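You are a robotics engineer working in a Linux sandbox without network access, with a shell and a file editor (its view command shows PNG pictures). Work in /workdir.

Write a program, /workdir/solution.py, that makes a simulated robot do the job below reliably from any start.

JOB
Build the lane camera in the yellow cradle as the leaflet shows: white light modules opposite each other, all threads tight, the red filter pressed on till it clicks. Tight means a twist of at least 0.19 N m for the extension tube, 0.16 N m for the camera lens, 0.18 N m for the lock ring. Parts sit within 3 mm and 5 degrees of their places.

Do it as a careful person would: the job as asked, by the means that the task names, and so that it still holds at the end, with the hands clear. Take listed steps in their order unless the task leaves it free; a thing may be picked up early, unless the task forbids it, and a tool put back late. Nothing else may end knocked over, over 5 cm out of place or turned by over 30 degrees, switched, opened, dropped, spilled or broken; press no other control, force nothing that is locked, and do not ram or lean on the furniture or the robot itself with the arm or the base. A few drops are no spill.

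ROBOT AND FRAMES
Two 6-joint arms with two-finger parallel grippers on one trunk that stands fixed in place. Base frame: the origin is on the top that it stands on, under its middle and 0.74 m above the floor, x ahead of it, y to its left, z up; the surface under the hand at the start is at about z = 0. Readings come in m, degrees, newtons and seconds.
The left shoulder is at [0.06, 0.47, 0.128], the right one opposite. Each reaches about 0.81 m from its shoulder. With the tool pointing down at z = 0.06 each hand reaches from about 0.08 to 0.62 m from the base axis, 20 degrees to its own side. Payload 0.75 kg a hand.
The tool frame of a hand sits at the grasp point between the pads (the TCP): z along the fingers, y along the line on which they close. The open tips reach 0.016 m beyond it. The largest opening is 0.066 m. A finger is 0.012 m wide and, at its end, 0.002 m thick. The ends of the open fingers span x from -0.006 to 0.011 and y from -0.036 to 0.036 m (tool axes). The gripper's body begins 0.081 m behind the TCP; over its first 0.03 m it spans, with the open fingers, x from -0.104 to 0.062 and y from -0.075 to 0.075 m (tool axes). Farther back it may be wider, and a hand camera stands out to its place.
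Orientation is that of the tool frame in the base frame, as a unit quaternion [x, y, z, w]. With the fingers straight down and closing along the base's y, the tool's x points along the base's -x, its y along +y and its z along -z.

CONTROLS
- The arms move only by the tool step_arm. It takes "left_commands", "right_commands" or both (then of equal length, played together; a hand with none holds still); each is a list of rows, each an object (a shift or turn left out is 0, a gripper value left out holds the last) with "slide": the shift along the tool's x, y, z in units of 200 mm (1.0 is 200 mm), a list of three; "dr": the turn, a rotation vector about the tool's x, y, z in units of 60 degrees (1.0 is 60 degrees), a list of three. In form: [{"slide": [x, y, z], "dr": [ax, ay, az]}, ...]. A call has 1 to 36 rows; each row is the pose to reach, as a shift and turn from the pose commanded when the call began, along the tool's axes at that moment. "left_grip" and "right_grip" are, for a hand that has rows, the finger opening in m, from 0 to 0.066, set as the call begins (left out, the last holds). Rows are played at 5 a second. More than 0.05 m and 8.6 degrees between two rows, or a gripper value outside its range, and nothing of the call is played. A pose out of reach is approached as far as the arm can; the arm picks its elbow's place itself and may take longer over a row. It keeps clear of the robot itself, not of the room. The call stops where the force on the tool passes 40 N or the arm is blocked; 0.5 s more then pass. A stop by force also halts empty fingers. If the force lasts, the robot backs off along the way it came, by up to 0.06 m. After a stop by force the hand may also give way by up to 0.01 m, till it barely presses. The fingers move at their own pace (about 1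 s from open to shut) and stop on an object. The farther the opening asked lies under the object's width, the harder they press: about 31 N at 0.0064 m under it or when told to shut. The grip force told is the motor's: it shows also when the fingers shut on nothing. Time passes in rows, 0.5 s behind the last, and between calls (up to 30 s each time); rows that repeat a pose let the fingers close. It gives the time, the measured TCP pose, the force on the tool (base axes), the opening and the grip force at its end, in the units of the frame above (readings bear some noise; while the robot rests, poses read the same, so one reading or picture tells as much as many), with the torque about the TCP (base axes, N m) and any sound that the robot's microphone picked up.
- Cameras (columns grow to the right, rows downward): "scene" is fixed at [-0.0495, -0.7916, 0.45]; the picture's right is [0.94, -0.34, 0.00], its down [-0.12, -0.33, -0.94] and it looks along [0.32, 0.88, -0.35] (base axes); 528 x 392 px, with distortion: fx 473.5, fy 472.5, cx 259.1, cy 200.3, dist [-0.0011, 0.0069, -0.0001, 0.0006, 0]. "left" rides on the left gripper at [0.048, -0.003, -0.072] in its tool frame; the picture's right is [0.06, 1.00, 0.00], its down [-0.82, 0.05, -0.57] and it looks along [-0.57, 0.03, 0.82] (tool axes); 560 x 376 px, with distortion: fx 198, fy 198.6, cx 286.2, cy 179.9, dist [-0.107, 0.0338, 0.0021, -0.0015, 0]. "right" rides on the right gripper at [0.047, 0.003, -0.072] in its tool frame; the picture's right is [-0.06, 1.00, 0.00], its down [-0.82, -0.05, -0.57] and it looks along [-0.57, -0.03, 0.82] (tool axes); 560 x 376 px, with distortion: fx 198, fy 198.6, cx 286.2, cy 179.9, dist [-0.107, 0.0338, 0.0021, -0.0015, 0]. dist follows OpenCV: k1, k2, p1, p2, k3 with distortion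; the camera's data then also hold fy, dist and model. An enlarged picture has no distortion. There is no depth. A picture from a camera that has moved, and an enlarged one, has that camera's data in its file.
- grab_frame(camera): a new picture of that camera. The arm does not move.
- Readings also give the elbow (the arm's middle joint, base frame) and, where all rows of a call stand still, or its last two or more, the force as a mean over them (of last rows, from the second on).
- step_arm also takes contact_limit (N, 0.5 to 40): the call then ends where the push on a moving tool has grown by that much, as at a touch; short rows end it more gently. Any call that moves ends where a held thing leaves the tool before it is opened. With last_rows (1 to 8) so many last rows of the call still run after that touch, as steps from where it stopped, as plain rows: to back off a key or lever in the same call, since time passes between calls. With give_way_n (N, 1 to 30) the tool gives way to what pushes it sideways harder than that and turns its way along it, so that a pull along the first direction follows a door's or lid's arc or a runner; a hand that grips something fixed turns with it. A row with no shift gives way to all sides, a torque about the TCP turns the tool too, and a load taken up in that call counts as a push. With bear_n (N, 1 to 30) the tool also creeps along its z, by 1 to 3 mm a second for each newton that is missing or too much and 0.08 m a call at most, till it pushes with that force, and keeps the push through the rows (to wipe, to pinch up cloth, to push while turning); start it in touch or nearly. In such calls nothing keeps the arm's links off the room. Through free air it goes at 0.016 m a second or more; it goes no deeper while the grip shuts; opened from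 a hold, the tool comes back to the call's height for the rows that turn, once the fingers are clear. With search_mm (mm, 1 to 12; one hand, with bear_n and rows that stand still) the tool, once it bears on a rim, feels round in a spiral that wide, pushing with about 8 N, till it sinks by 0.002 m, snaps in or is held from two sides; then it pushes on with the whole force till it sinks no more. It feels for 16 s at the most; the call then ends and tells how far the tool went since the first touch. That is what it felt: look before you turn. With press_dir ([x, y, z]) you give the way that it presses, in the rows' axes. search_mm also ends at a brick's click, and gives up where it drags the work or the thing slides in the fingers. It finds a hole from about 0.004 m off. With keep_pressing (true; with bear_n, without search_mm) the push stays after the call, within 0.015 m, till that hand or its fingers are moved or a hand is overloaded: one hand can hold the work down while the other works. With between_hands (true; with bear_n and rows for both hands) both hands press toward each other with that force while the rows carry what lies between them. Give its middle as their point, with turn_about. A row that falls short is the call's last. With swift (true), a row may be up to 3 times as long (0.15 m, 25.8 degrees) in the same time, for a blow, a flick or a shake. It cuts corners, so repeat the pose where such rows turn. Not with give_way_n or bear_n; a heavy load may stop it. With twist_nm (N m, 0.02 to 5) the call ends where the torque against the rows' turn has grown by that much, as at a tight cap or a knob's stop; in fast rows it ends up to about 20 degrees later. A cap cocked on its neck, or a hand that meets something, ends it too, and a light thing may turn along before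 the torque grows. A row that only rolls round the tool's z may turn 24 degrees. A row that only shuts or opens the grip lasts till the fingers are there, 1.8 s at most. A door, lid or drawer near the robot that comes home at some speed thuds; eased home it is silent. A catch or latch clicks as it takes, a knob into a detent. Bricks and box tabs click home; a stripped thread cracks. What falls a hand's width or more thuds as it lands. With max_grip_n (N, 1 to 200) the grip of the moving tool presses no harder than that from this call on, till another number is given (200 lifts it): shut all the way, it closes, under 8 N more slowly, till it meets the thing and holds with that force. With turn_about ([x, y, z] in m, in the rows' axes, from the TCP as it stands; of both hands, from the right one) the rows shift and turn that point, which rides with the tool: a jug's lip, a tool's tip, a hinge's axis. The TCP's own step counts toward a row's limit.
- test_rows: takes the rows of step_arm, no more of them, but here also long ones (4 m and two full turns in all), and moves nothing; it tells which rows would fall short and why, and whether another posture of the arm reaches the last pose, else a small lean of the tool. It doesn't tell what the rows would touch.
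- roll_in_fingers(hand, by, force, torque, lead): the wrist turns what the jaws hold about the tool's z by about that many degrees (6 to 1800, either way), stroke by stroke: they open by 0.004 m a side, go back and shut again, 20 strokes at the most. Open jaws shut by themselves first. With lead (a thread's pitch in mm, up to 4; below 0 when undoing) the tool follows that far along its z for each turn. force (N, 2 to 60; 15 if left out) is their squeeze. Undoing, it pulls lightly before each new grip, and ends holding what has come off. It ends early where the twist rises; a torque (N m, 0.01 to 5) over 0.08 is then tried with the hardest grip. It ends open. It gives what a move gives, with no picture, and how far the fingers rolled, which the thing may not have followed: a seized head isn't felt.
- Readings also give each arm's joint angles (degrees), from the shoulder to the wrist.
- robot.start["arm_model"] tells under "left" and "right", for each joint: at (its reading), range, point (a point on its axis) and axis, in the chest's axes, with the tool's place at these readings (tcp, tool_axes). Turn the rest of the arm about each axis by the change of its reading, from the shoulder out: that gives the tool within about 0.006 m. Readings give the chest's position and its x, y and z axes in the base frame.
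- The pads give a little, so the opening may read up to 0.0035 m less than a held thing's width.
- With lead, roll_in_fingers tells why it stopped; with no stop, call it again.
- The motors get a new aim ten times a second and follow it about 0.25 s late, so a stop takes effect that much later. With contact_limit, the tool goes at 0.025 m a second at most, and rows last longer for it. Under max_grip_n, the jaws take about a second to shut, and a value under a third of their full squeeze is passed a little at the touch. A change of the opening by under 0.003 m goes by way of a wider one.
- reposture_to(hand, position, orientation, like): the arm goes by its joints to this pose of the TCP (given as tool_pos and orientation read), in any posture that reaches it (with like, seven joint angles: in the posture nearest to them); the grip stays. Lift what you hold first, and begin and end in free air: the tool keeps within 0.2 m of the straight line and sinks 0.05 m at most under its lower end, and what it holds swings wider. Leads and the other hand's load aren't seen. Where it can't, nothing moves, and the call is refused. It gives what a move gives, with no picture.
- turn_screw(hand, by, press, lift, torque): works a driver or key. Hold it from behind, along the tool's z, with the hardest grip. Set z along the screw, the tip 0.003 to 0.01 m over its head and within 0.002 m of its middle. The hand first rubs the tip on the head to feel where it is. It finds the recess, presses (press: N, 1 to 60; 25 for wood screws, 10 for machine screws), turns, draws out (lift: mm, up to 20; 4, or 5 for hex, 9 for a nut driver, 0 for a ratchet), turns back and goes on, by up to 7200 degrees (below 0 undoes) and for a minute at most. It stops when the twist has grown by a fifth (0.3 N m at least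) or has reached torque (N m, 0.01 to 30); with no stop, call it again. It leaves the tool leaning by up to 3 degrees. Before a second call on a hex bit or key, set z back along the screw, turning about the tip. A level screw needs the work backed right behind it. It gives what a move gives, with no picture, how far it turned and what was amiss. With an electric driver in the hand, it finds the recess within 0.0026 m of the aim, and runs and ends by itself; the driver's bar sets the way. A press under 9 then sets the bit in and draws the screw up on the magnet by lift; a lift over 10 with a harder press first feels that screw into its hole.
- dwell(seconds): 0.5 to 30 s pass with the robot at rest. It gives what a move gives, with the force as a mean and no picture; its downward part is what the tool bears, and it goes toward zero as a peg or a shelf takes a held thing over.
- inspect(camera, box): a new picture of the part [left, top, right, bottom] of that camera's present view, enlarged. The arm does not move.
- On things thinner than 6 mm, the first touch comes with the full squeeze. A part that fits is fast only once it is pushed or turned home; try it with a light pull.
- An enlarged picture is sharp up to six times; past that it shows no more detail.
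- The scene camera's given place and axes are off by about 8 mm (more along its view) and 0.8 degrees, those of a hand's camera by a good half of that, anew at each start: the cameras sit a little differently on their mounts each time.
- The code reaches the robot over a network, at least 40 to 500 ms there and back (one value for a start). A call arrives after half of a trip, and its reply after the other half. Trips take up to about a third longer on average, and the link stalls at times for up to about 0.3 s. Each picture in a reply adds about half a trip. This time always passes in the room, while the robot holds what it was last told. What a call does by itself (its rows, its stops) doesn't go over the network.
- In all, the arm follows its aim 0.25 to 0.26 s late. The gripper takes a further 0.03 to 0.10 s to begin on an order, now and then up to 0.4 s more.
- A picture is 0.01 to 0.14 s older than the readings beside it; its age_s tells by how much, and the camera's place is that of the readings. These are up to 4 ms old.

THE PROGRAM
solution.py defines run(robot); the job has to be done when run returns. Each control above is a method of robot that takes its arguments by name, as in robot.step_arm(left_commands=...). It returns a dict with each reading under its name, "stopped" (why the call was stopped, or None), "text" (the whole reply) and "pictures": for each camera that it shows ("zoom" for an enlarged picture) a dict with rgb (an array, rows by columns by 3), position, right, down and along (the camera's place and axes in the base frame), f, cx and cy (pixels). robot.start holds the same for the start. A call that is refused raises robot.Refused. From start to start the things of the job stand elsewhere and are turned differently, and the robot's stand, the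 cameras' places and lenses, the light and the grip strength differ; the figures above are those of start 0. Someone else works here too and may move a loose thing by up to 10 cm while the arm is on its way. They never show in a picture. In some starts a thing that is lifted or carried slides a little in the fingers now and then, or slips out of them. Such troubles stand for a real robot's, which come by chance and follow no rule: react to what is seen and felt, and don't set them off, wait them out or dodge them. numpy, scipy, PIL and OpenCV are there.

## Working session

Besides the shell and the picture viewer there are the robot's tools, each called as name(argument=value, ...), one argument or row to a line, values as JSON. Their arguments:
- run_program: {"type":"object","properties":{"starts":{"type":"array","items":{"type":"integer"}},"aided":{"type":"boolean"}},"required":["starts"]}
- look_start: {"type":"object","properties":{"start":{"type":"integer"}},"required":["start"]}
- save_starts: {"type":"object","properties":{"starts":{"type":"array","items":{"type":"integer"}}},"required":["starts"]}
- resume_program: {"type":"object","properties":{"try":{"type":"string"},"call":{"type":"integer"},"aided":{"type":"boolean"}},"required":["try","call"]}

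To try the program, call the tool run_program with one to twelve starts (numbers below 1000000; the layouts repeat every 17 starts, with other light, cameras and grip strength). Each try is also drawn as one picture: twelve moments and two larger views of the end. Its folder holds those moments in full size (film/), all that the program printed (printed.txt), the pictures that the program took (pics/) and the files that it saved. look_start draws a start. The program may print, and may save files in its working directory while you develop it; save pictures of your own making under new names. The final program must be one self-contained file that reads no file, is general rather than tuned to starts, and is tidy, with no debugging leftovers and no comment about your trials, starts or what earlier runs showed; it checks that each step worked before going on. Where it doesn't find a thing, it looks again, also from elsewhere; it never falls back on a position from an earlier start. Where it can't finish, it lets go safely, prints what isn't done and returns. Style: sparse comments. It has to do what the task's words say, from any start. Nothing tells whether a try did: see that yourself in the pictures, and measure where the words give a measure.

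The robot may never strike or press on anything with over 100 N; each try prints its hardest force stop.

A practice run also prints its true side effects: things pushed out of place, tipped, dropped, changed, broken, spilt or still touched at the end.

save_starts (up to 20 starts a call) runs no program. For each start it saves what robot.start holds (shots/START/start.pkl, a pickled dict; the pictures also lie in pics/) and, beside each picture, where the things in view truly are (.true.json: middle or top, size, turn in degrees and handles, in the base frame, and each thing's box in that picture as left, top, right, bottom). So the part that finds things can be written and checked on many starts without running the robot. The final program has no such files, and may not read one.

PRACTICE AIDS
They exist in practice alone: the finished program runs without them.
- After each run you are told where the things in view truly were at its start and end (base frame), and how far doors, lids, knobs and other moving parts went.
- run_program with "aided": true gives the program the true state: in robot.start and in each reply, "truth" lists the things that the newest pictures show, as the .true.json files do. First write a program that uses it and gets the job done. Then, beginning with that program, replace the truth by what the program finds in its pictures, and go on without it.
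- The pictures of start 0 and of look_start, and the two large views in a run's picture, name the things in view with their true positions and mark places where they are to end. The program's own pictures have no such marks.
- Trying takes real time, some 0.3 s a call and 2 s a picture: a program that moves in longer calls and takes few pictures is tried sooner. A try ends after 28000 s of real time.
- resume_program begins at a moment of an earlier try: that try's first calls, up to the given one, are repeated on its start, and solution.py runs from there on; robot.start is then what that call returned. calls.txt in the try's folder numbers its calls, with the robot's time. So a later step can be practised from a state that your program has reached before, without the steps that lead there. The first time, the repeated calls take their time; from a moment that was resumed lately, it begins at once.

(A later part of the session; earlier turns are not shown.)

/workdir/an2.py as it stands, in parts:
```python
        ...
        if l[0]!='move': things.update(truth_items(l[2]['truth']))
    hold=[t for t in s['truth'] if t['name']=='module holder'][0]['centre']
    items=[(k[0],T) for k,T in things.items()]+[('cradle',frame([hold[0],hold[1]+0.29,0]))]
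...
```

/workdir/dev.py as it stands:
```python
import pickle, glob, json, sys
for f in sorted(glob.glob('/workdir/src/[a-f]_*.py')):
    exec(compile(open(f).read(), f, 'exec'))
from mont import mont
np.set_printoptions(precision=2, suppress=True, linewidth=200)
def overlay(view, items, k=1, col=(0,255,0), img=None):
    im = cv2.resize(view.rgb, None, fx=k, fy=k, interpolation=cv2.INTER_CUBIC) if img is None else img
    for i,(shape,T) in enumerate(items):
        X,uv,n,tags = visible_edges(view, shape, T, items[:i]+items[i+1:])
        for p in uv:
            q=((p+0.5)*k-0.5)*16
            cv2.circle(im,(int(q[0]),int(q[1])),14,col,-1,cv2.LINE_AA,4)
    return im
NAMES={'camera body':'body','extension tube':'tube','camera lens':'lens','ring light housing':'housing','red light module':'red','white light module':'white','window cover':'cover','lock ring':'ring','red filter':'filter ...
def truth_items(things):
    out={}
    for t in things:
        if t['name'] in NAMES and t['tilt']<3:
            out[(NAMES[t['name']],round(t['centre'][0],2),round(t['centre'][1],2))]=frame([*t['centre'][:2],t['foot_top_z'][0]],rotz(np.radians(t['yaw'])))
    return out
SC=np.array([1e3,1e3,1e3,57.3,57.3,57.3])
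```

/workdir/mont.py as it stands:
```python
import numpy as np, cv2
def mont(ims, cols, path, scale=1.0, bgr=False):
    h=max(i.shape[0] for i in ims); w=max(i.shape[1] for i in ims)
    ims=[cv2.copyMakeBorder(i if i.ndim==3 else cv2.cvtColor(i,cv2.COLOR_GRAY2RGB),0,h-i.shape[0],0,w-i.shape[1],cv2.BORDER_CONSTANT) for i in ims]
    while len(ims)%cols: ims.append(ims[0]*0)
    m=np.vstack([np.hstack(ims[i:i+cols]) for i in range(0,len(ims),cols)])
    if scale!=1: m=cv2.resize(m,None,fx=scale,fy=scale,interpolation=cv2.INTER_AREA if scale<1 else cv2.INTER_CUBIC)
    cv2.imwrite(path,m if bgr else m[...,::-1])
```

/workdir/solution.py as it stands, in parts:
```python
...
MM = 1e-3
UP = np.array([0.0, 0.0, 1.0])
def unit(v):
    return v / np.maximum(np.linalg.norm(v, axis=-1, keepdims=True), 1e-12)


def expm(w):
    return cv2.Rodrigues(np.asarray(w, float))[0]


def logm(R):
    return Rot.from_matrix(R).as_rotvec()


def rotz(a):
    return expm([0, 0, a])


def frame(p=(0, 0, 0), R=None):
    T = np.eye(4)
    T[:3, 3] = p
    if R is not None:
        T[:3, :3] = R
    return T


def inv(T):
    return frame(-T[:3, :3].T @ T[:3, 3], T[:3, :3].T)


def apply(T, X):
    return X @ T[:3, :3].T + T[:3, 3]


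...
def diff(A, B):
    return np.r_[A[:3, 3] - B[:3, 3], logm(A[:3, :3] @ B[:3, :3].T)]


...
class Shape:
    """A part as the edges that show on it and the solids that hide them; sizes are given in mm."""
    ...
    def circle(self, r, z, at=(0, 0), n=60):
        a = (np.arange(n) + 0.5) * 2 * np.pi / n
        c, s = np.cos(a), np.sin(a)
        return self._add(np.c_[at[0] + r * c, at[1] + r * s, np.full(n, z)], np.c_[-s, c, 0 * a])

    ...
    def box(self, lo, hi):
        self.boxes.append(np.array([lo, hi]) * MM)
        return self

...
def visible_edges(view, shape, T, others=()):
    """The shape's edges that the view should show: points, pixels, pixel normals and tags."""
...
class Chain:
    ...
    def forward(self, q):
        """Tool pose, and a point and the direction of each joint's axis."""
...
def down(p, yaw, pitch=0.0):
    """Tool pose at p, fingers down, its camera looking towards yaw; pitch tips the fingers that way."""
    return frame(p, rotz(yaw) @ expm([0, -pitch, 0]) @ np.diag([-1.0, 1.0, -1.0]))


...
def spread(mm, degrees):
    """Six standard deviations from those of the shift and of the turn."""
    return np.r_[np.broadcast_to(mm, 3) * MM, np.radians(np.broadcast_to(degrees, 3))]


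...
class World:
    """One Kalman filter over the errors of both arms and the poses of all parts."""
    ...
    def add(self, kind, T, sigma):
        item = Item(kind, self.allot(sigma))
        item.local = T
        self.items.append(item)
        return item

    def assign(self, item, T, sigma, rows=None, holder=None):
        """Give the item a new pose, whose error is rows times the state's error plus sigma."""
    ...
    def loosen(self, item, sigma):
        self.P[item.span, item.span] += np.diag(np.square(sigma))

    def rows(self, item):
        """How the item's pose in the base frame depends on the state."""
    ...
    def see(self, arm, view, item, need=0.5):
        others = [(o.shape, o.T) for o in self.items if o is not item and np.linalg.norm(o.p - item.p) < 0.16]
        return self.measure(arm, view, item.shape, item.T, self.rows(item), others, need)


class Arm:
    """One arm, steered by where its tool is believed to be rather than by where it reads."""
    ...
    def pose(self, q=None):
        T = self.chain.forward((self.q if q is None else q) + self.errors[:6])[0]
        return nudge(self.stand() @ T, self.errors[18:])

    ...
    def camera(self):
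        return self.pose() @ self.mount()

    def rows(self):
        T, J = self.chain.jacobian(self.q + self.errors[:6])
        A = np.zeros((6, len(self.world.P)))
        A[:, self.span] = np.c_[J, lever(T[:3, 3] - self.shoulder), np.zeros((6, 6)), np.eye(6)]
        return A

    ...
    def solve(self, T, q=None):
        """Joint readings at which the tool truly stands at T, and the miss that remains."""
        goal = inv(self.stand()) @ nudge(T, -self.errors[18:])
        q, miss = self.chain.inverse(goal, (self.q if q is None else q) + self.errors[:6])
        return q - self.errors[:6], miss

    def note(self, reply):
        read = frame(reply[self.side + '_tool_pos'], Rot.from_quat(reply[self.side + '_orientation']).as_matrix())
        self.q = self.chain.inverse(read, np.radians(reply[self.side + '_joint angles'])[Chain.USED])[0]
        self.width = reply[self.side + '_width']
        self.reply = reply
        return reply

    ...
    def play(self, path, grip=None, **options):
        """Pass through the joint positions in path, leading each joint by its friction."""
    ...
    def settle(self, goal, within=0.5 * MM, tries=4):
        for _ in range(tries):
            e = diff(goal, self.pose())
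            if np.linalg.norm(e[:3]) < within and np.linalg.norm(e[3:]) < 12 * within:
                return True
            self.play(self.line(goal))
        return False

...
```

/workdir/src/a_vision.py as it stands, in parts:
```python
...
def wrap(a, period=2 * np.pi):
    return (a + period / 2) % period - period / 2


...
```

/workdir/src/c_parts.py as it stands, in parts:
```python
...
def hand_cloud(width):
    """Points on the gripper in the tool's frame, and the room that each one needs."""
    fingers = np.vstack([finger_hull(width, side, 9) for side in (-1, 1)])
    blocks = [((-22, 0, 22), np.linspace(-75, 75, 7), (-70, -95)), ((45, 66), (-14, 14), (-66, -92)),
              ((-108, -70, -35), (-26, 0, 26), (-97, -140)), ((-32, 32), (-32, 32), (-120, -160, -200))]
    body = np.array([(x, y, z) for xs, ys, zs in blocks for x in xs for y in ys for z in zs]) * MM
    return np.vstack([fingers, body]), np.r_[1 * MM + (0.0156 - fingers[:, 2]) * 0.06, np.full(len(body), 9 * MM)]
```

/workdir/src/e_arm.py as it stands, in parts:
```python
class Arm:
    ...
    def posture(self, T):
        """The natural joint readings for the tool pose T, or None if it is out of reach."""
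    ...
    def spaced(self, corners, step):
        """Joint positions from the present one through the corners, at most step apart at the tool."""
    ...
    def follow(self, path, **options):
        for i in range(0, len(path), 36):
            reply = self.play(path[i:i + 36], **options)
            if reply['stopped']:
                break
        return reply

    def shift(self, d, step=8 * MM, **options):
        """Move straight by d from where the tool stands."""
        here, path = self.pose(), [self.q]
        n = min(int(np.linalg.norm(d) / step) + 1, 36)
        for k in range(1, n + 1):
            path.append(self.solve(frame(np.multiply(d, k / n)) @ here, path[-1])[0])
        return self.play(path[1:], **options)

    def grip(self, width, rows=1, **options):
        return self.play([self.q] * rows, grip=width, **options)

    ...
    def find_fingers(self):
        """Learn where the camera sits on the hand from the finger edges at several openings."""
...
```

```bash
cd /workdir && cat > src/f_plan.py <<'EOF'


# Height of the finger tips over the part's foot, half its width there, and its axis along the tool's x (mm).
HOLDS = {'body': (28, 22, 3), 'tube': (9, 17, 0), 'lens': (10, 21, 0), 'housing': (16.5, 22.9, 3), 'red': (12.5, 10, 3),
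         'white': (12.5, 10, 3), 'cover': (6, 23.9, 3), 'ring': (3, 22, 0), 'filter': (8, 16, 3)}


def opening(kind):
    return min(2 * HOLDS[kind][1] * MM + 0.012, 0.066)


def hold_pose(kind, foot, yaw, pitch):
    """The tool's pose round an upright part whose foot is at the given point."""
    tips, _, ahead = np.array(HOLDS[kind]) * MM
    T = down(foot + (tips + 4 * MM * (1 + abs(np.sin(pitch)))) * UP, yaw, pitch)
    return T @ frame([-ahead, 0, -0.0116])


class Room:
    """What an arm has to keep clear of: placed shapes, and other things as distance functions."""

    def __init__(self, solids, fixed):
        self.solids = [(shape, inv(T), T[:3, 3]) for shape, T in solids]
        self.fixed = fixed

    def distance(self, X):
        d = np.min([X[:, 2]] + [f(X) for f in self.fixed], axis=0)
        lo, hi = X.min(0) - 0.13, X.max(0) + 0.13
        for shape, back, p in self.solids:
            if (p > lo).all() and (p < hi).all():
                d = np.minimum(d, shape.distance(apply(back, X)))
        return d

    def gap(self, arm, q, hand):
        """The least spare room round the hand (points and their needs) and the forearm."""
        points, needs = hand
        joints = arm.chain.forward(q)[1]
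        links = np.vstack([np.linspace(joints[1], joints[2], 6)[3:], np.linspace(joints[2], joints[4], 7)])
        return min((self.distance(apply(arm.pose(q), points)) - needs).min(), self.distance(links).min() - 0.045)


def trunk(X):
    """Distance from the robot's post and from the feet of its arms."""
    lean = np.maximum(X[:, 2] - 0.08, 0) * 0.3
    post = np.hypot(X[:, 0] + lean, X[:, 1]) - np.where(X[:, 2] < 0.11, 0.05, 0.035)
    feet = np.maximum(np.hypot(X[:, 0] - 0.06, np.abs(X[:, 1]) - 0.47) - 0.08, X[:, 2] - 0.16)
    return np.minimum(post, feet)


def laden(arm, width=None):
    """The hand's points together with those of what it holds."""
    points, needs = hand_cloud(arm.width if width is None else width)
    if arm.held is None:
        return points, needs
    load = apply(arm.held.local, arm.held.shape.points[::3])
    return np.vstack([points, load]), np.r_[needs, np.zeros(len(load))]


def raised(arm, q, z):
    """Joints that lift the tool to z, drawn in towards the shoulder where its reach demands."""
    T = arm.pose(q)
    if z <= T[2, 3]:
        return q
    T = frame((z - T[2, 3]) * UP) @ T
    inward = unit((arm.shoulder - apply(T, np.array([0, 0, -0.2]))) * [1, 1, 0])
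    while arm.stretch(T) > 0.6:
        T = frame(0.005 * inward) @ T
    return arm.solve(T, q)[0]


def route(arm, goal, room):
    """Joint positions that lead to goal by the lowest way with room to spare, and what it lacks."""
    hand = laden(arm)
    ends = [(arm.pose(q)[:3, 3], room.gap(arm, q, hand)) for q in (arm.q, goal)]
    low = min(p[2] for p, _ in ends)
    best = (np.inf, None)
    for tuck in (False, True):
        for z in np.arange(low, 0.31, 0.025):
            corners = [raised(arm, arm.q, z), raised(arm, goal, z), goal]
            if tuck:
                middle = (corners[0] + corners[1]) / 2
                T = arm.pose(middle)
                corners.insert(1, arm.solve(frame(-0.12 * unit((T[:3, 3] - arm.shoulder) * [1, 1, 0])) @ T, middle)[0])
            lack = 0.0
            for q in arm.spaced(corners, 0.015):
                here = arm.pose(q)[:3, 3]
                need = min([0.025] + [gap - MM + 0.25 * np.linalg.norm((here - p)[:2]) for p, gap in ends])
                lack = max(lack, need - room.gap(arm, q, hand))
                if lack >= best[0]:
                    break
            if lack < best[0]:
                best = (lack, corners)
            if lack <= 0:
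                return best[1], 0.0
    return best[1], best[0]


def stances(arm, kind, foot, yaws, pitch, room, rise, limit):
    """Ways to hold an upright part at foot and rise straight from there: (cost, yaw), best first."""
    hand = hand_cloud(opening(kind))
    found = []
    for yaw in yaws:
        T = hold_pose(kind, foot, yaw, pitch)
        high = frame(rise * UP) @ T
        stretch = max(arm.stretch(T), arm.stretch(high))
        if stretch > limit or (room.distance(apply(T, hand[0])) - hand[1]).min() < -MM:
            continue
        q = arm.posture(T)
        if q is None:
            continue
        upper = (hand[0][:, 2] < 0.008)
        gap = min(room.gap(arm, raised(arm, q, T[2, 3] + k * rise), (hand[0][upper], hand[1][upper])) for k in (0, 0.5, 1))
        if gap > 0:
            found.append((3 * np.exp(-gap / 0.006) + 0.15 * q[5] ** 2 + 2 * abs(pitch) + 3 * q[3] ** 2
                          + np.exp((stretch - 0.595) / 0.012), yaw))
    return sorted(found)
EOF
cat > exp_job.py <<'EOF'

import pickle, os
SC=np.array([1e3,1e3,1e3,57.3,57.3,57.3]); np.set_printoptions(precision=2,suppress=True,linewidth=200)
NAMES={'camera body':'body','extension tube':'tube','camera lens':'lens','ring light housing':'housing','red light module':'red','white light module':'white','window cover':'cover','lock ring':'ring','red filter':'filter'}
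TOP={'body':52,'tube':23,'lens':88,'housing':28,'red':22.5,'white':22.5,'cover':15,'ring':13,'filter':17}
SEAT={'body':('cradle',6.2,20.2),'tube':('body',46.8,5.2),'lens':('tube',17.5,5.5),'housing':('lens',33,55),'red':('housing',5,8.7),'white':('housing',5,8.7),'cover':('housing',28,27),'ring':('cover',15,12),'filter':('lens',82.5,6.5)}
TRUTH=%s
LOG=[]
def wedge(T):
    back=inv(T)
    def f(X):
        P=apply(back,X); return np.maximum(np.abs(P[:,0])-0.21,(np.abs(P[:,1])-0.0965)*0.94+P[:,2]*0.34)
    return f
def overlay(view, items):
    im=view.rgb.copy()
    for i,(shape,T) in enumerate(items):
        X,uv,n,tags=visible_edges(view,shape,T,items[:i]+items[i+1:])
        for q in uv*16: cv2.circle(im,(int(q[0]),int(q[1])),12,(0,255,0),-1,cv2.LINE_AA,4)
    return im
class Job:
    def __init__(s,robot):
        s.robot=robot; w=s.world=World(); s.arms=[Arm(robot,h,w) for h in('left','right')]; s.fixed=[trunk]; s.n=0
        body=[t for t in robot.start['truth'] if t['name']=='module holder'][0]
        for T in TRUTH:
            if all(any(np.hypot(t['centre'][0]-u['centre'][0],t['centre'][1]-u['centre'][1])<0.003 for u in T) for t in robot.start['truth'] if t['name'] in NAMES): break
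        for t in T:
            P=frame([*t['centre'][:2],t['foot_top_z'][0]],rotz(np.radians(t['yaw'])))
            if t['name'] in NAMES: w.add(NAMES[t['name']],P,spread((2,2,.3),(.3,.3,2)))
            elif t['name']=='leaflet': s.fixed.append(wedge(P))
            else:
                sh=Shape().box(np.array(t['size'])*[-500,-500,0],np.array(t['size'])*[500,500,1000]); s.fixed.append(lambda X,sh=sh,b=inv(P): sh.distance(apply(b,X)))
        s.cradle=w.add('cradle',frame([body['centre'][0],body['centre'][1]+0.29,0]),spread((3,3,.1),(.1,.1,1.5)))
    def get(s,kind): return [i for i in s.world.items if i.kind==kind]
    def room(s,skip=()): return Room([(i.shape,i.T) for i in s.world.items if i.holder is None and i not in skip],s.fixed)
    def travel(s,arm,T,skip=()):
        q=arm.posture(T); corners,lack=route(arm,q,s.room(skip))
        if lack>0: print('LACK',lack)
        r=arm.follow(arm.spaced(corners,0.03))
        if r['stopped']: print('STOP',r['stopped'])
    def look(s,arm,items=None,tag=''):
        view=arm.look(None if items is None else np.vstack([apply(i.T,i.shape.points) for i in items]))
        out=[]
        cand=[i for i in s.world.items if i.holder in(None,arm) and np.linalg.norm(i.p-view.T[:3,3])<0.45]
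        order=list(items or [])+sorted([i for i in cand if i not in (items or [])],key=lambda i:-len(i.shape.points))
        for i in order:
            before=inv(arm.camera())@i.T
            m=s.world.see(arm,view,i)
            if m>0: out.append(f"{i.kind} {m:.2f}"+(f" {diff(inv(arm.camera())@i.T,before)[:3]*1e3}" if items and i in items else ''))
        s.n+=1; print(' look',s.n,tag,arm.side,'; '.join(out))
        im=overlay(view,[(i.shape,i.T) for i in cand]); cv2.imwrite(f'v{s.n:03d}_{tag}.png',im[...,::-1])
        LOG.append((s.n,tag,view.rgb,view.f,view.c,view.dist,view.T,view.clear,arm.pose(),[(i.kind,i.T) for i in cand]))
    def park(s,arm): s.travel(arm,down([0.25,0.88*arm.shoulder[1],0.24],0))
    def calibrate(s,arm):
        sg=np.sign(arm.shoulder[1])
        for k,(x,y,z,yaw,pitch) in enumerate([(.22,.22,.24,-.3,0),(.25,.05,.2,-1.2,0),(.2,.1,.2,.5,0),(.3,.3,.18,-1.9,0.2),(.35,.15,.16,-2.6,0)]):
            s.travel(arm,down([x,sg*y,z],sg*yaw,pitch))
            if k==0: print('fingers',arm.find_fingers(),arm.errors[12:18]*SC); arm.grip(0.066,2)
            s.look(arm,tag='cal')
        print(arm.side,np.degrees(arm.errors[:6]),arm.errors[6:12]*SC,arm.errors[12:18]*SC)
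    def say(s,arm,tag,goal=None):
        r=arm.reply; h=arm.side
        print(f"  {tag}: t={r['clock']} F={r[h+'_wrist_force']} tq={r[h+'_torque']} w={arm.width} g={r[h+'_gripper_force']}", '' if goal is None else diff(arm.held.T if arm.held else arm.pose(),goal)*SC, r['stopped'] or '', '|'.join(l for l in r['text'].split('\n') if not l.startswith(('left_','right_','chest','clock','left j','right j'))))
    def pick(s,arm,item,yaw,pitch):
        k=item.kind; rise=(TOP[k]-HOLDS[k][0]+14)*MM
        def goal(): return hold_pose(k,item.p,yaw if k!='body' else yaw+wrap(np.arctan2(item.T[1,0],item.T[0,0])-yaw,np.pi/2),pitch)
        s.world.assign(item,item.T,spread((4,4,1.5),(1,1,5 if item.shape.angular else .1)))
        arm.grip(opening(k))
        s.travel(arm,frame((rise+0.03)*UP)@goal()); s.look(arm,[item],k+'_far')
        arm.settle(frame(rise*UP)@goal(),tries=1); s.look(arm,[item],k+'_near')
        arm.settle(frame(0.008*UP)@goal(),tries=1); s.look(arm,[item],k+'_low')
        print('  settle',arm.settle(goal(),0.8*MM)*SC)
        arm.grip(0.0,3); s.say(arm,'shut')
        tool=arm.pose(); local=inv(tool)@item.T; print('  local',local[:3,3]*1e3)
        centre=apply(local,np.array([0,0,(HOLDS[k][0]+4)*MM])); local[1,3]-=centre[1]
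        s.world.assign(item,local,spread((1,.5,1),(1,1.5,1.5)),holder=arm); arm.held=item
        arm.shift(0.02*UP); s.say(arm,'lift'); s.look(arm,[item],k+'_held'); print('  local',item.local[:3,3]*1e3,np.degrees(logm(inv(local)[:3,:3]@item.local[:3,:3])))
    def carry_pose(s,arm,foot,yaw):
        item=arm.held; R=arm.pose()[:3,:3]; axis=R@item.local[:3,2]
        R=expm(np.cross(axis,UP))@R; R=rotz(yaw-np.arctan2(-R[0,1],R[1,1]))@R
        return frame(foot-R@item.local[:3,3],R)
    def release(s,arm,T=None):
        item=arm.held; s.world.assign(item,item.T if T is None else T,spread(.7,(.7,.7,2)),s.world.rows(item)); arm.held=None
        arm.grip(opening(item.kind),3)
    def fit(s,arm,item,yaw,at=(0,0)):
        k=item.kind; bk,z,entry=SEAT[k]; base=s.get(bk)[0]; entry*=MM
        foot=lambda: apply(base.T,np.array([*at,z])*MM)
        def goal(h):
            y=yaw
            if k=='body':
                T=s.carry_pose(arm,foot(),y)@item.local; y+=wrap(np.arctan2(base.T[1,0],base.T[0,0])-np.arctan2(T[1,0],T[0,0]),np.pi/2)
            return s.carry_pose(arm,foot()+h*UP,y)
        s.travel(arm,goal(entry+0.025)); s.look(arm,None,k+'_wide'); s.look(arm,[item,base],k+'_over')
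        arm.settle(goal(entry+0.008),tries=1); s.look(arm,[item,base],k+'_above')
        print('  settle',arm.settle(goal(entry+0.003))*SC); s.look(arm,[item,base],k+'_close')
        print('  settle',arm.settle(goal(entry+0.003))*SC)
        seat=goal(0)@item.local
        arm.shift(-(entry+0.010)*UP,step=0.003,contact_limit=8); s.say(arm,'down',seat); s.look(arm,[item,base],k+'_in'); s.say(arm,'seen',goal(0)@item.local)
        return seat
    def plan(s,item,at=(0,0),arms=None):
        k=item.kind; bk,z,entry=SEAT[k]; base=s.get(bk)[0]; foot=apply(base.T,np.array([*at,z])*MM); best=[]
        room=s.room([item]); ring=np.radians(np.arange(0,360,20))
        for arm in arms or s.arms:
            for pitch in ([0] if k in('tube','lens','ring') else np.radians([0,15,28])):
                yaws=[np.arctan2(T[1,0],T[0,0])+np.arange(4)*np.pi/2 if k=='body' else ring for T in(item.T,base.T)]
                a=stances(arm,k,item.p,yaws[0],pitch,room,(TOP[k]-HOLDS[k][0]+44)*MM,0.603)
                b=stances(arm,k,foot,yaws[1],pitch,room,entry*MM+0.025,0.603) if a else []
                if b: best.append((a[0][0]+b[0][0],arm.side,arm,pitch,a[0][1],b[0][1]))
        print(k,[(round(b[0],2),b[1],np.degrees(b[3:]).round()) for b in best])
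        return min(best)[2:] if best else None
def run(robot):
    j=Job(robot)
    try: work(j,robot)
    finally: pickle.dump(LOG,open('data.pkl','wb'))
def work(j,robot):
    L,R=j.arms
    j.park(L); j.park(R)
    for a in(R,L): j.calibrate(a); j.park(a)
    last=None
    for k in('body','tube','lens','housing'):
        item=j.get(k)[0]; plan=j.plan(item)
        if plan is None: return
        arm,pitch,y0,y1=plan
        if last not in(None,arm): j.park(last)
        last=arm
        j.pick(arm,item,y0,pitch); seat=j.fit(arm,item,y1)
        if k in('tube','lens'):
            arm.play([arm.q]*5,bear_n=5,search_mm=4); j.say(arm,'search',seat); j.look(arm,[item],k+'_searched')
            for n in range(4):
                r=arm.note(robot.roll_in_fingers(hand=arm.side,by=720,force=15,torque=0.25,lead=0.8)); j.say(arm,'roll',seat)
                j.world.loosen(item,spread((1,1,2),1)); j.look(arm,[item],k+'_rolled'); j.say(arm,'seen',seat)
                if 'twist' in r['text'] or 'tight' in r['text']: break
        j.release(arm); arm.shift((TOP[k]-HOLDS[k][0]+14)*MM*UP); j.look(arm,[item],k+'_left'); print('  rel',diff(item.T,j.get(SEAT[k][0])[0].T)*SC)
    j.park(arm)
EOF
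cat > mk.py <<'EOF'
import sys,glob,pickle
T=[]
for f in sorted(glob.glob('runs/00[567]_start*/data.pkl')):
    st,log=pickle.load(open(f,'rb')); d={}
    for l in [(0,0,st)]+log:
        for t in l[2].get('truth',[]): d[(t['name'],round(t['centre'][0],2),round(t['centre'][1],2))]={k:t[k] for k in('name','centre','size','yaw','tilt','foot_top_z')}
    T.append(list(d.values()))
src=''.join(open(f).read() for f in sorted(glob.glob('src/[a-f]_*.py')))
open('solution.py','w').write(src+open(sys.argv[1]).read().replace('TRUTH=%s','TRUTH='+repr(T)))
import numpy as np
for i,t in zip([int(f.split('start')[1].split('/')[0]) for f in sorted(glob.glob('runs/00[567]_start*/data.pkl'))],T):
    if len(sys.argv)>2: print(i,[(u['name'].split()[-1][:4],round(u['centre'][0],2),round(u['centre'][1],2)) for u in t if u['name'].split()[-1] in('body','tube','lens','housing','ring','cover','filter') or u['name']=='module holder'])
EOF
python3 mk.py exp_job.py 1 | tr -d "'" 
```

```text
0 [(body, 0.48, 0.35), (hous, 0.17, 0.06), (cove, 0.36, -0.12), (tube, 0.28, 0.4), (lens, 0.41, 0.13), (ring, 0.14, 0.31), (filt, 0.37, 0.39), (hold, 0.3, -0.26)]
14 [(body, 0.11, 0.0), (hous, 0.23, -0.15), (cove, 0.37, -0.17), (tube, 0.11, 0.16), (lens, 0.49, 0.23), (ring, 0.28, 0.09), (filt, 0.59, 0.19), (hold, 0.3, -0.31)]
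3 [(body, 0.26, 0.19), (hous, 0.2, -0.05), (cove, 0.34, -0.07), (tube, 0.15, 0.16), (lens, 0.24, 0.37), (filt, 0.26, 0.26), (ring, 0.08, 0.15), (hold, 0.25, -0.21)]
1 [(body, 0.2, 0.15), (hous, 0.09, -0.15), (cove, 0.34, -0.11), (tube, 0.38, 0.04), (lens, 0.38, 0.17), (ring, 0.13, -0.02), (filt, 0.1, 0.18), (hold, 0.25, -0.26)]
10 [(body, 0.25, 0.24), (hous, 0.12, 0.19), (cove, 0.41, 0.19), (tube, 0.39, -0.02), (lens, 0.12, 0.34), (ring, 0.19, 0.06), (filt, 0.41, 0.09), (hold, 0.3, -0.21)]
11 [(body, 0.43, 0.33), (hous, 0.14, -0.05), (cove, 0.39, -0.18), (tube, 0.29, 0.12), (lens, 0.1, 0.11), (ring, 0.35, 0.35), (filt, 0.51, 0.23), (hold, 0.3, -0.31)]
12 [(body, 0.16, 0.09), (hous, 0.14, -0.03), (cove, 0.39, -0.1), (lens, 0.37, 0.15), (ring, 0.3, 0.4), (filt, 0.28, -0.06), (hold, 0.3, -0.26), (tube, 0.08, 0.13)]
13 [(body, 0.1, -0.14), (hous, 0.13, -0.03), (cove, 0.36, -0.18), (tube, 0.26, 0.35), (lens, 0.39, 0.14), (ring, 0.36, 0.04), (filt, 0.27, 0.12), (hold, 0.25, -0.31)]
2 [(body, 0.2, 0.12), (hous, 0.2, -0.06), (cove, 0.4, -0.02), (tube, 0.25, 0.05), (lens, 0.38, 0.17), (ring, 0.27, 0.25), (filt, 0.16, 0.33), (hold, 0.3, -0.21)]
4 [(body, 0.11, 0.18), (hous, 0.17, -0.07), (cove, 0.33, -0.08), (tube, 0.2, 0.11), (lens, 0.23, 0.04), (ring, 0.28, 0.43), (filt, 0.57, 0.36), (hold, 0.3, -0.21)]
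5 [(body, 0.39, 0.18), (hous, 0.14, -0.05), (cove, 0.34, -0.1), (tube, 0.25, 0.38), (lens, 0.27, 0.15), (ring, 0.1, 0.12), (filt, 0.35, 0.01), (hold, 0.25, -0.26)]
6 [(body, 0.21, 0.11), (hous, 0.11, 0.17), (cove, 0.4, 0.12), (tube, 0.39, 0.46), (lens, 0.17, 0.28), (ring, 0.3, 0.17), (filt, 0.24, 0.23), (hold, 0.3, -0.01)]
7 [(body, 0.28, 0.13), (hous, 0.2, -0.16), (cove, 0.36, -0.15), (tube, 0.38, 0.13), (lens, 0.36, 0.32), (ring, 0.12, -0.04), (filt, 0.4, -0.01), (hold, 0.3, -0.31)]
8 [(body, 0.44, 0.06), (hous, 0.15, 0.17), (cove, 0.33, -0.07), (tube, 0.44, 0.24), (lens, 0.23, 0.41), (ring, 0.3, 0.21), (filt, 0.3, 0.39), (hold, 0.3, -0.21)]
9 [(body, 0.4, 0.15), (hous, 0.14, -0.16), (cove, 0.41, -0.15), (tube, 0.31, 0.34), (lens, 0.13, 0.0), (ring, 0.41, 0.02), (filt, 0.22, 0.06), (hold, 0.3, -0.31)]
15 [(body, 0.2, -0.03), (hous, 0.15, -0.15), (cove, 0.39, -0.11), (tube, 0.11, 0.2), (lens, 0.44, 0.2), (ring, 0.29, 0.17), (filt, 0.37, 0.2), (hold, 0.3, -0.26)]
16 [(body, 0.14, -0.07), (hous, 0.26, -0.12), (cove, 0.39, -0.1), (tube, 0.19, 0.04), (lens, 0.45, 0.31), (ring, 0.42, 0.03), (filt, 0.23, 0.2), (hold, 0.3, -0.26)]
```

run_program(
  starts=[8],
  aided=true,
)

```text
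start 8: the program ran to its end; ended at 503 s after 169 calls; force stops 0; side effects: none; picture: runs/012_start8/film.png
truly, at the start (base frame, m): camera body middle [0.437, 0.057, 0.026], turned 21.0 degrees; ring light housing middle [0.153, 0.167, 0.014], turned 54.0 degrees; white light module middle [0.133, -0.164, 0.011], turned 176.0 degrees; red light module middle [0.377, -0.29, 0.011], turned -80.0 degrees; red light module middle [0.233, 0.019, 0.011], turned 161.0 degrees; white light module middle [0.19, 0.06, 0.011], turned 8.0 degrees; red light module middle [0.176, -0.27, 0.011], turned 163.0 degrees; red light module middle [0.096, -0.084, 0.011], turned -24.0 degrees; window cover middle [0.328, -0.075, 0.008], turned -94.0 degrees; extension tube middle [0.439, 0.239, 0.012], turned 130.0 degrees; camera lens middle [0.229, 0.409, 0.044], turned -148.0 degrees; lock ring middle [0.302, 0.211, 0.007], turned -74.0 degrees; red filter middle [0.301, 0.391, 0.009], turned 95.0 degrees; module holder middle [0.3, -0.21, 0.005], turned -90.0 degrees; optics holder middle [0.32, 0.33, 0.005], turned -90.0 degrees; leaflet middle [0.589, 0.08, 0.133], turned -90.0 degrees
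truly, at the end (base frame, m): camera body middle [0.31, 0.08, 0.034], turned 91.0 degrees; ring light housing middle [0.311, 0.08, 0.118], turned 74.0 degrees; white light module middle [0.133, -0.164, 0.011], turned 176.0 degrees; red light module middle [0.377, -0.29, 0.011], turned -80.0 degrees; red light module middle [0.233, 0.019, 0.011], turned 161.0 degrees; white light module middle [0.19, 0.06, 0.011], turned 8.0 degrees; red light module middle [0.176, -0.27, 0.011], turned 163.0 degrees; red light module middle [0.096, -0.084, 0.011], turned -24.0 degrees; window cover middle [0.328, -0.075, 0.008], turned -94.0 degrees; extension tube middle [0.31, 0.08, 0.067], turned -149.0 degrees; camera lens middle [0.31, 0.08, 0.117], turned -167.0 degrees; lock ring middle [0.302, 0.211, 0.007], turned -74.0 degrees; red filter middle [0.301, 0.391, 0.009], turned 95.0 degrees; steel nest pin middle [0.246, -0.386, 0.041], turned -90.0 degrees; steel nest pin middle [0.3, -0.44, 0.041], turned -90.0 degrees; steel nest pin middle [0.3, -0.386, 0.041], turned -90.0 degrees
the torque asked for fingers rolled: 370.0|strokes: 5|stopped: the twist at the wrist rose to the torque asked for
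 look 45 lens_rolled left lens 0.48 [0. 0. 0.]; cover 0.82; cradle 0.98; body 0.59; ring 0.70
  seen: t=442.4 F=[-0.2, -1.1, 0.8] tq=[0.06, 0.06, 0.01] w=0.0627 g=0.2 [-0.96 -1.29 -0.51  1.15  0.19 48.99] the twist at the wrist rose to the torque asked for fingers rolled: 370.0|strokes: 5|stopped: the twist at the wrist rose to the torque asked for
 look 46 lens_left left lens 0.87 [ 1.81  2.37 -1.61]; cover 0.65; cradle 0.93; body 0.80
  rel [ 1.02 -0.55 19.46 -1.95 -2.74 -8.02]
housing [(np.float64(0.49), 'left', array([  0., 280., 300.])), (np.float64(1.47), 'left', array([ 15., 280., 300.])), (np.float64(2.54), 'left', array([ 28., 280., 300.])), (np.float64(2.64), 'right', array([28., 80., 60.]))]
 look 47 housing_far left housing 0.78 [0.6 1.3 0.6]
 look 48 housing_near left housing 0.78 [ 0.    0.19 -0.15]
 look 49 housing_low left housing 0.75 [-0.07 -0.11 -0.16]
  settle [-0.11  0.57 -0.09  0.12  0.18  0.06]
  shut: t=466.7 F=[-0.6, 2.4, 4.8] tq=[-0.08, -0.05, -0.01] w=0.0441 g=20.6   
  local [ 3.05  0.32 31.61]
  lift: t=468.1 F=[0.5, -0.5, -4.6] tq=[-0.11, -0.02, 0.0] w=0.0441 g=21.0   
 look 50 housing_held left housing 0.77 [-0.04  0.6   0.48]
  local [ 2.29  0.03 31.65] [-0.2   0.06  0.29]
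 look 51 housing_wide left housing 0.70; cover 0.20; lens 0.90; cradle 0.04; body 0.17; red 0.01; white 0.49; red 0.66; ring 0.87
 look 52 housing_over left housing 0.82 [ 0.05 -0.    0.01]; lens 0.90 [ 0.06 -0.15  0.32]; cover 0.11; cradle 0.03; body 0.02; red 0.00; white 0.63
 look 53 housing_above left housing 0.83 [ 0.02 -0.01  0.02]; lens 0.93 [ 0.14 -0.08  0.31]; cover 0.06; cradle 0.05; red 0.07; white 0.71
  settle [-0.06  0.1  -0.42  0.08  0.02  0.11]
 look 54 housing_close left housing 0.83 [ 0.02 -0.01  0.01]; lens 0.87 [-0.05 -0.12  0.17]; cover 0.10; cradle 0.06; red 0.05; white 0.72
  settle [-0.11 -0.04  0.84  0.21  0.24  0.38]
  down: t=494.1 F=[-1.2, -0.3, 0.6] tq=[0.1, 0.09, 0.01] w=0.0441 g=20.9 [-0.36 -0.64 -0.24 -0.9  -0.77 -0.58]  
 look 55 housing_in left housing 0.85 [ 0.01 -0.    0.01]; lens 0.92 [ 0.32  0.58 -1.04]; cover 0.31; red 0.89; white 0.73
  seen: t=494.1 F=[-1.2, -0.3, 0.6] tq=[0.1, 0.09, 0.01] w=0.0441 g=20.9 [ 0.67 -0.01 -1.47 -0.91 -0.74 -0.59]  
 look 56 housing_left left housing 0.82 [ 0.01 -0.54  0.4 ]; cover 0.50; lens 0.91; red 0.86; white 0.72
  rel [   0.49   -0.05   30.98    0.79   -0.35 -167.73]
```

```bash
cd /workdir; head -90 runs/012_start8/printed.txt | cut -c1-260
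```

```text
fingers [np.float64(0.9991570738254079), np.float64(0.9922095703655912), np.float64(0.9808697338106751)] [-5.45  3.1   1.79 -0.5   0.18  0.33]
 look 1 cal right cover 0.79; white 0.59; red 0.64; red 0.75; white 0.59; red 0.61; red 0.76
 look 2 cal right housing 0.85; cover 0.82; cradle 0.79; body 0.66; red 0.47; white 0.63; red 0.39; ring 0.65
 look 3 cal right cover 0.83; cradle 0.92; white 0.44; red 0.62; red 0.52; red 0.81
 look 4 cal right cover 0.67; white 0.47; red 0.75; red 0.67; red 0.60
 look 5 cal right cover 0.84; cradle 0.85; body 0.64; white 0.70; red 0.61; white 0.40; red 0.59
right [ 0.03 -0.22  0.36 -0.75  0.91  2.44] [ 3.74  0.29  1.43 -0.11  0.37  0.01] [-5.33  2.75  1.86 -0.71  0.05  0.26]
fingers [np.float64(0.8638901964763098), np.float64(0.637740269878858), np.float64(0.5689272405867654)] [ 3.75 -0.96 -5.58 -0.1  -0.07  0.23]
 look 6 cal left housing 0.87; lens 0.68; cradle 0.87; body 0.54; red 0.60; white 0.47; tube 0.42; ring 0.83; filter 0.79
 look 7 cal left cover 0.72; cradle 0.77; body 0.66; red 0.52; white 0.53; red 0.54; tube 0.60
 look 8 cal left housing 0.85; cover 0.78; cradle 0.83; red 0.51; white 0.63; tube 0.44; ring 0.71
 look 9 cal left housing 0.75; cradle 0.77; red 0.61; white 0.54; tube 0.50; ring 0.83
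 look 10 cal left housing 0.81; lens 0.21; cradle 0.83; body 0.76; red 0.57; white 0.53; ring 0.84
left [-1.52 -0.73  1.16  5.51 -2.03  1.84] [-4.63  1.74 -1.98  0.48 -0.05  0.38] [ 3.82 -0.81 -5.52 -0.02 -0.14  0.24]
body [(np.float64(1.48), 'left', array([  0., 202., 270.])), (np.float64(1.56), 'left', array([ 15., 292., 270.])), (np.float64(3.2), 'left', array([ 28., 292., 270.])), (np.float64(3.63), 'right', array([28., 22., 90.]))]
 look 11 body_far left body 0.72 [ 0.82 -0.31 -0.75]
 look 12 body_near left body 0.71 [-0.61  0.38  0.17]
 look 13 body_low left body 0.73 [-0.48  0.06 -0.09]
  settle [ 0.36  0.41 -1.12  0.41  0.16 -0.04]
  shut: t=101.1 F=[-2.2, 2.7, 2.3] tq=[-0.04, 0.01, 0.01] w=0.0436 g=21.1   
  local [ 3.85  0.97 42.34]
  lift: t=102.5 F=[-0.6, 0.1, -2.9] tq=[-0.1, -0.09, -0.06] w=0.0436 g=20.2   
 look 14 body_held left body 0.73 [-0.2   2.75  1.86]
  local [ 0.58 -0.24 42.3 ] [ 0.27 -0.02 -0.26]
 look 15 body_wide left housing 0.07; cover 0.66; cradle 0.83; body 0.68; white 0.56; red 0.00
 look 16 body_over left body 0.71 [-0.02 -0.02  0.05]; cradle 0.82 [ 0.12  0.14 -0.14]; cover 0.46; white 0.79
 look 17 body_above left body 0.72 [-0.   -0.02 -0.01]; cradle 0.84 [ 0.06 -0.1  -0.44]; cover 0.49; white 0.78
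  settle [-0.21 -0.41  0.02  0.02 -0.16  0.14]
 look 18 body_close left body 0.73 [-0.01 -0.05 -0.05]; cradle 0.82 [ 0.34  0.06 -0.25]; cover 0.81; white 0.69
  settle [-0.11 -0.28  0.18  0.19  0.08 -0.39]
  down: t=125.5 F=[0.1, 1.2, -1.4] tq=[-0.09, -0.06, 0.01] w=0.0436 g=20.9 [-1.68 -1.78 -1.44 -0.12  0.16  0.07] stopped in row 11 (left hand): the force on the tool changed by as much as was asked; the commanded pose now lies on the row's line, as far along a
 look 19 body_in left body 0.73 [-0.02 -0.01 -0.02]; cradle 0.84 [ 0.03 -0.02 -0.4 ]
  seen: t=125.5 F=[0.1, 1.2, -1.4] tq=[-0.09, -0.06, 0.01] w=0.0436 g=20.9 [-0.01 -0.94 -1.43  0.01  0.2   0.07] stopped in row 11 (left hand): the force on the tool changed by as much as was asked; the commanded pose now lies on the row's line, as far along a
 look 20 body_left left body 0.77 [-0.13 -0.41 -0.52]; cradle 0.86
  rel [-0.11 -0.32  4.81 -0.13  0.18 90.09]
tube [(np.float64(1.23), 'left', array([  0., 220., 300.]))]
 look 21 tube_far left tube 0.91 [-0.27  0.54  1.75]
 look 22 tube_near left tube 0.91 [ 0.15  0.46 -0.34]
 look 23 tube_low left tube 0.91 [ 0.01  0.21 -0.57]
  settle [ 0.38 -0.09 -1.14  0.08 -0.01  0.18]
  shut: t=146.4 F=[-0.2, -0.5, 5.9] tq=[0.02, 0.04, -0.02] w=0.0331 g=21.1   
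  local [ 0.39  0.28 25.14]
  lift: t=147.7 F=[0.6, 0.2, -3.2] tq=[-0.04, -0.11, 0.0] w=0.0331 g=21.1   
 look 24 tube_held left tube 0.91 [0.06 1.57 0.51]
  local [-1.16  0.07 24.72] [-0.47  0.04 -0.  ]
 look 25 tube_wide left cover 0.83; cradle 0.84; body 0.79; white 0.20; red 0.71; white 0.71; red 0.80; tube 0.75
 look 26 tube_over left tube 0.86 [ 0.01  0.01 -0.07]; body 0.68 [ 0.09  0.14 -0.03]; cover 0.70; cradle 0.82; red 0.81
 look 27 tube_above left tube 0.87 [ 0.    0.   -0.03]; body 0.67 [ 0.08 -0.21  0.07]; cradle 0.88; red 0.82
  settle [ 0.03 -0.24 -0.88  0.32  0.05  0.25]
 look 28 tube_close left tube 0.85 [-0.    0.01 -0.  ]; body 0.62 [ 0.01  0.13 -0.01]; cradle 0.87; red 0.98
  settle [-0.47  0.05 -0.14  0.05 -0.24 -0.23]
  down: t=164.5 F=[0.2, -1.1, -0.1] tq=[-0.17, -0.06, -0.03] w=0.0331 g=21.3 [-0.81 -0.52  4.12 -0.14  0.04  0.15] stopped in row 5 (left hand): the force on the tool changed by as much as was asked; the commanded pose now lies on the row's line, as far along 
 look 29 tube_in left tube 0.84 [-0.   -0.01 -0.01]; body 0.72 [ 0.08  0.04 -0.21]; cradle 0.85
  seen: t=164.5 F=[0.2, -1.1, -0.1] tq=[-0.17, -0.06, -0.03] w=0.0331 g=21.3 [0.24 0.35 4.14 0.02 0.17 0.13] stopped in row 5 (left hand): the force on the tool changed by as much as was asked; the commanded pose now lies on the row's line, as far along as the
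  search: t=182.9 F=[0.2, -1.3, 6.1] tq=[0.04, 0.12, 0.05] w=0.0331 g=21.0 [-2.7   2.21  3.91 -0.45 -0.12 -0.13]  the left tool went since the first touch: [-0.0021, 0.0035, 0.0]
 look 30 tube_searched left tube 0.67 [ 0.    0.   -0.01]; cradle 0.98; body 0.79
  roll: t=237.5 F=[-0.4, -0.1, -0.1] tq=[-0.06, -0.04, 0.0] w=0.0517 g=0.0 [-1.93 -1.12  3.53  0.47  0.65  1.92]  fingers rolled: 720.0|strokes: 6
 look 31 tube_rolled left tube 0.87 [ 0.55 -0.13  0.51]; cradle 0.99; body 0.54
  seen: t=237.5 F=[-0.4, -0.1, -0.1] tq=[-0.06, -0.04, 0.0] w=0.0517 g=0.0 [-0.48  0.46  3.04  1.    1.17  1.94]  fingers rolled: 720.0|strokes: 6
  roll: t=284.7 F=[0.2, -0.8, -0.1] tq=[0.01, 0.04, -0.01] w=0.0502 g=0.0 [-1.87 -0.04  4.77  0.78  1.37 38.99] the twist at the wrist rose to the torque asked for fingers rolled: 380.0|strokes: 6|stopped: the twist at the wrist rose to the torque asked for
 look 32 tube_rolled left tube 0.84 [-0.76 -1.23  2.07]; cradle 0.86; body 0.86
  seen: t=284.7 F=[0.2, -0.8, -0.1] tq=[0.01, 0.04, -0.01] w=0.0502 g=0.0 [-1.41  0.19  2.4   1.59  1.48 39.01] the twist at the wrist rose to the torque asked for fingers rolled: 380.0|strokes: 6|stopped: the twist at the wrist rose to the torque asked for
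 look 33 tube_left left tube 0.58 [ 0.01 -1.35  0.28]; cradle 0.85; body 0.72
  rel [ -1.56   0.37  47.95   4.45  -0.58 159.11]
lens [(np.float64(0.25), 'left', array([  0., 320., 300.]))]
 look 34 lens_far left lens 0.82 [-2.66  2.7  -0.95]; filter 0.38
 look 35 lens_near left lens 0.80 [ 0.23  0.07 -0.11]; filter 0.85
 look 36 lens_low left lens 0.74 [-0.18  0.47 -0.12]; cradle 0.02; ring 0.42; filter 0.88
  settle [ 0.05  0.12 -0.09  0.34 -0.01  0.03]
  shut: t=305.3 F=[-0.2, 0.2, 2.2] tq=[-0.05, -0.06, -0.01] w=0.0409 g=20.7   
  local [-0.35  0.33 24.73]
  lift: t=306.7 F=[0.9, -0.3, -3.3] tq=[-0.01, -0.07, 0.03] w=0.0409 g=21.0   
 look 37 lens_held left lens 0.73 [ 0.2  -0.14 -0.08]; cradle 0.16; body 0.01; tube 0.28
  local [-0.19  0.28 24.74] [-0.13  0.34  0.01]
 look 38 lens_wide left cover 0.14; lens 0.69; cradle 0.87; body 0.72; white 0.34; red 0.67; white 0.68; red 0.61; tube 0.72
 look 39 lens_over left lens 0.74 [ 0.04 -0.02 -0.02]; tube 0.83 [0.23 0.24 0.05]; cover 0.13; cradle 0.91; body 0.62; white 0.44; red 0.77
 look 40 lens_above left lens 0.73 [ 0.02 -0.   -0.  ]; tube 0.97 [ 0.21  0.06 -0.1 ]; cover 0.18; cradle 0.85; body 0.73; red 0.80; red 0.07
  settle [-0.43 -0.46 -1.11  0.21 -0.08  0.17]
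 look 41 lens_close left lens 0.72 [0.01 0.   0.  ]; cover 0.14; cradle 0.91; body 0.61; red 0.82; red 0.06
  settle [ 0.06 -0.11 -0.47  0.1  -0.04  0.33]
  down: t=330.6 F=[-0.2, 0.5, -1.2] tq=[-0.14, -0.09, -0.01] w=0.0409 g=20.6 [-0.3  -0.81  4.34 -0.35  0.04 -0.24] stopped in row 5 (left hand): the force on the tool changed by as much as was asked; the commanded pose now lies on the row's line, as far along 
 look 42 lens_in left lens 0.71 [0.01 0.02 0.  ]; cover 0.10; cradle 0.91; body 0.72; red 0.81; red 0.08
  seen: t=330.6 F=[-0.2, 0.5, -1.2] tq=[-0.14, -0.09, -0.01] w=0.0409 g=20.6 [ 0.7  -0.12  4.43 -0.3  -0.04 -0.33] stopped in row 5 (left hand): the force on the tool changed by as much as was asked; the commanded pose now lies on the row's line, as far along 
  search: t=349.1 F=[-1.5, 0.6, 3.6] tq=[0.08, 0.16, 0.05] w=0.0407 g=19.8 [-1.06  1.53  3.94 -0.9  -0.13 -2.08]  the left tool went since the first touch: [-0.0005, 0.0024, -0.0004]
 look 43 lens_searched left lens 0.58 [-0.01  0.04 -0.05]; cover 0.09; cradle 0.90; body 0.53; red 0.81; red 0.07
  roll: t=402.9 F=[1.4, -2.1, 0.1] tq=[0.04, 0.03, 0.01] w=0.0619 g=0.1 [ 0.21  0.53  3.14 -0.1   0.75 -0.45]  fingers rolled: 720.0|strokes: 6
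 look 44 lens_rolled left lens 0.76 [-1.67 -0.52  0.68]; cover 0.29; cradle 0.89; body 0.53; red 0.82; red 0.38
  seen: t=402.9 F=[1.4, -2.1, 0.1] tq=[0.04, 0.03, 0.01] w=0.0619 g=0.1 [-0.16  0.76  2.85  0.17  0.22 -0.46]  fingers rolled: 720.0|strokes: 6
  roll: t=442.4 F=[-0.2, -1.1, 0.8] tq=[0.06, 0.06, 0.01] w=0.0627 g=0.2 [-1.79 -1.47 -0.89  0.95  0.17 49.1 ] the twist at the wrist rose to the torque asked for fingers rolled: 370.0|strokes: 5|stopped: the twist at the wrist rose to the torque asked for
 look 45 lens_rolled left lens 0.48 [0. 0. 0.]; cover 0.82; cradle 0.98; body 0.59; ring 0.70
```

```bash
cd /workdir && ls runs/012_start8 | head -8 | tr '\n' ' '; ls runs/012_start8/pics | tail -4; grep -m1 "^  down" runs/012_start8/printed.txt | cut -c130-600; python3 -c "
from dev import *
L=pickle.load(open('runs/012_start8/data.pkl','rb'))
np.set_printoptions(precision=1)
for l in L:
    if l[0] in(2,5,10,17,19,20,25,33,38,46,56): print(l[0],l[1],[(k,T[:3,3]*1e3) for k,T in l[9] if k in('cradle','body','cover')])
ims=[cv2.imread(glob.glob(f'runs/012_start8/v{n:03d}*')[0])[...,::-1] for n in(14,19,28,41,54,56)]
mont(ims,3,'tmp/m.png',0.9)"
```

```text
calls.txt data.pkl film film.png pics printed.txt solution.py v001_cal.png 196_zoom.json
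196_zoom.png
199_zoom.json
199_zoom.png
1 (left hand): the force on the tool changed by as much as was asked; the commanded pose now lies on the row's line, as far along as the tool got stopped in row 11 (left hand): the force on the tool changed by as much as was asked; the commanded pose now lies on the row's line, as far along as the tool got
2 cal [('body', array([436.9,  55.1,  -0.1])), ('cover', array([326.4, -75.8,  -0.1])), ('cradle', array([309.6,  80.5,   0. ]))]
5 cal [('body', array([436.6,  56.4,  -0.1])), ('cover', array([327.3, -75.3,  -0.9])), ('cradle', array([309.9,  80.7,   0. ]))]
10 cal [('body', array([437.8,  55.8,  -0.5])), ('cover', array([327.1, -76.2,  -1.2])), ('cradle', array([309.9,  79.8,   0.2]))]
17 body_above [('body', array([310.8,  78.9,  39.9])), ('cover', array([327.1, -76.1,  -1.3])), ('cradle', array([310. ,  79.8,   0.2]))]
19 body_in [('body', array([310. ,  78.8,   5. ])), ('cover', array([327.1, -76.1,  -1.4])), ('cradle', array([310. ,  79.7,   0.2]))]
20 body_left [('body', array([309.9,  79.4,   5. ])), ('cover', array([327.1, -76.1,  -1.4])), ('cradle', array([310. ,  79.7,   0.2]))]
25 tube_wide [('body', array([309.9,  79.5,   5.1])), ('cover', array([327.2, -76.1,  -1.5])), ('cradle', array([310. ,  79.7,   0.2]))]
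33 tube_left [('body', array([309.9,  79.4,   5. ])), ('cover', array([327.1, -76.1,  -1.5])), ('cradle', array([310.1,  79.7,   0.2]))]
38 lens_wide [('body', array([309.9,  79.5,   5. ])), ('cover', array([327.2, -76. ,  -1.5])), ('cradle', array([310.1,  79.8,   0.2]))]
46 lens_left [('body', array([309.8,  79.4,   5.3])), ('cover', array([327.1, -75.9,  -1.5])), ('cradle', array([310. ,  79.8,   0.3]))]
56 housing_left [('body', array([309.8,  79.4,   5.3])), ('cover', array([327.1, -75.9,  -1.5])), ('cradle', array([310. ,  79.8,   0.3]))]
```

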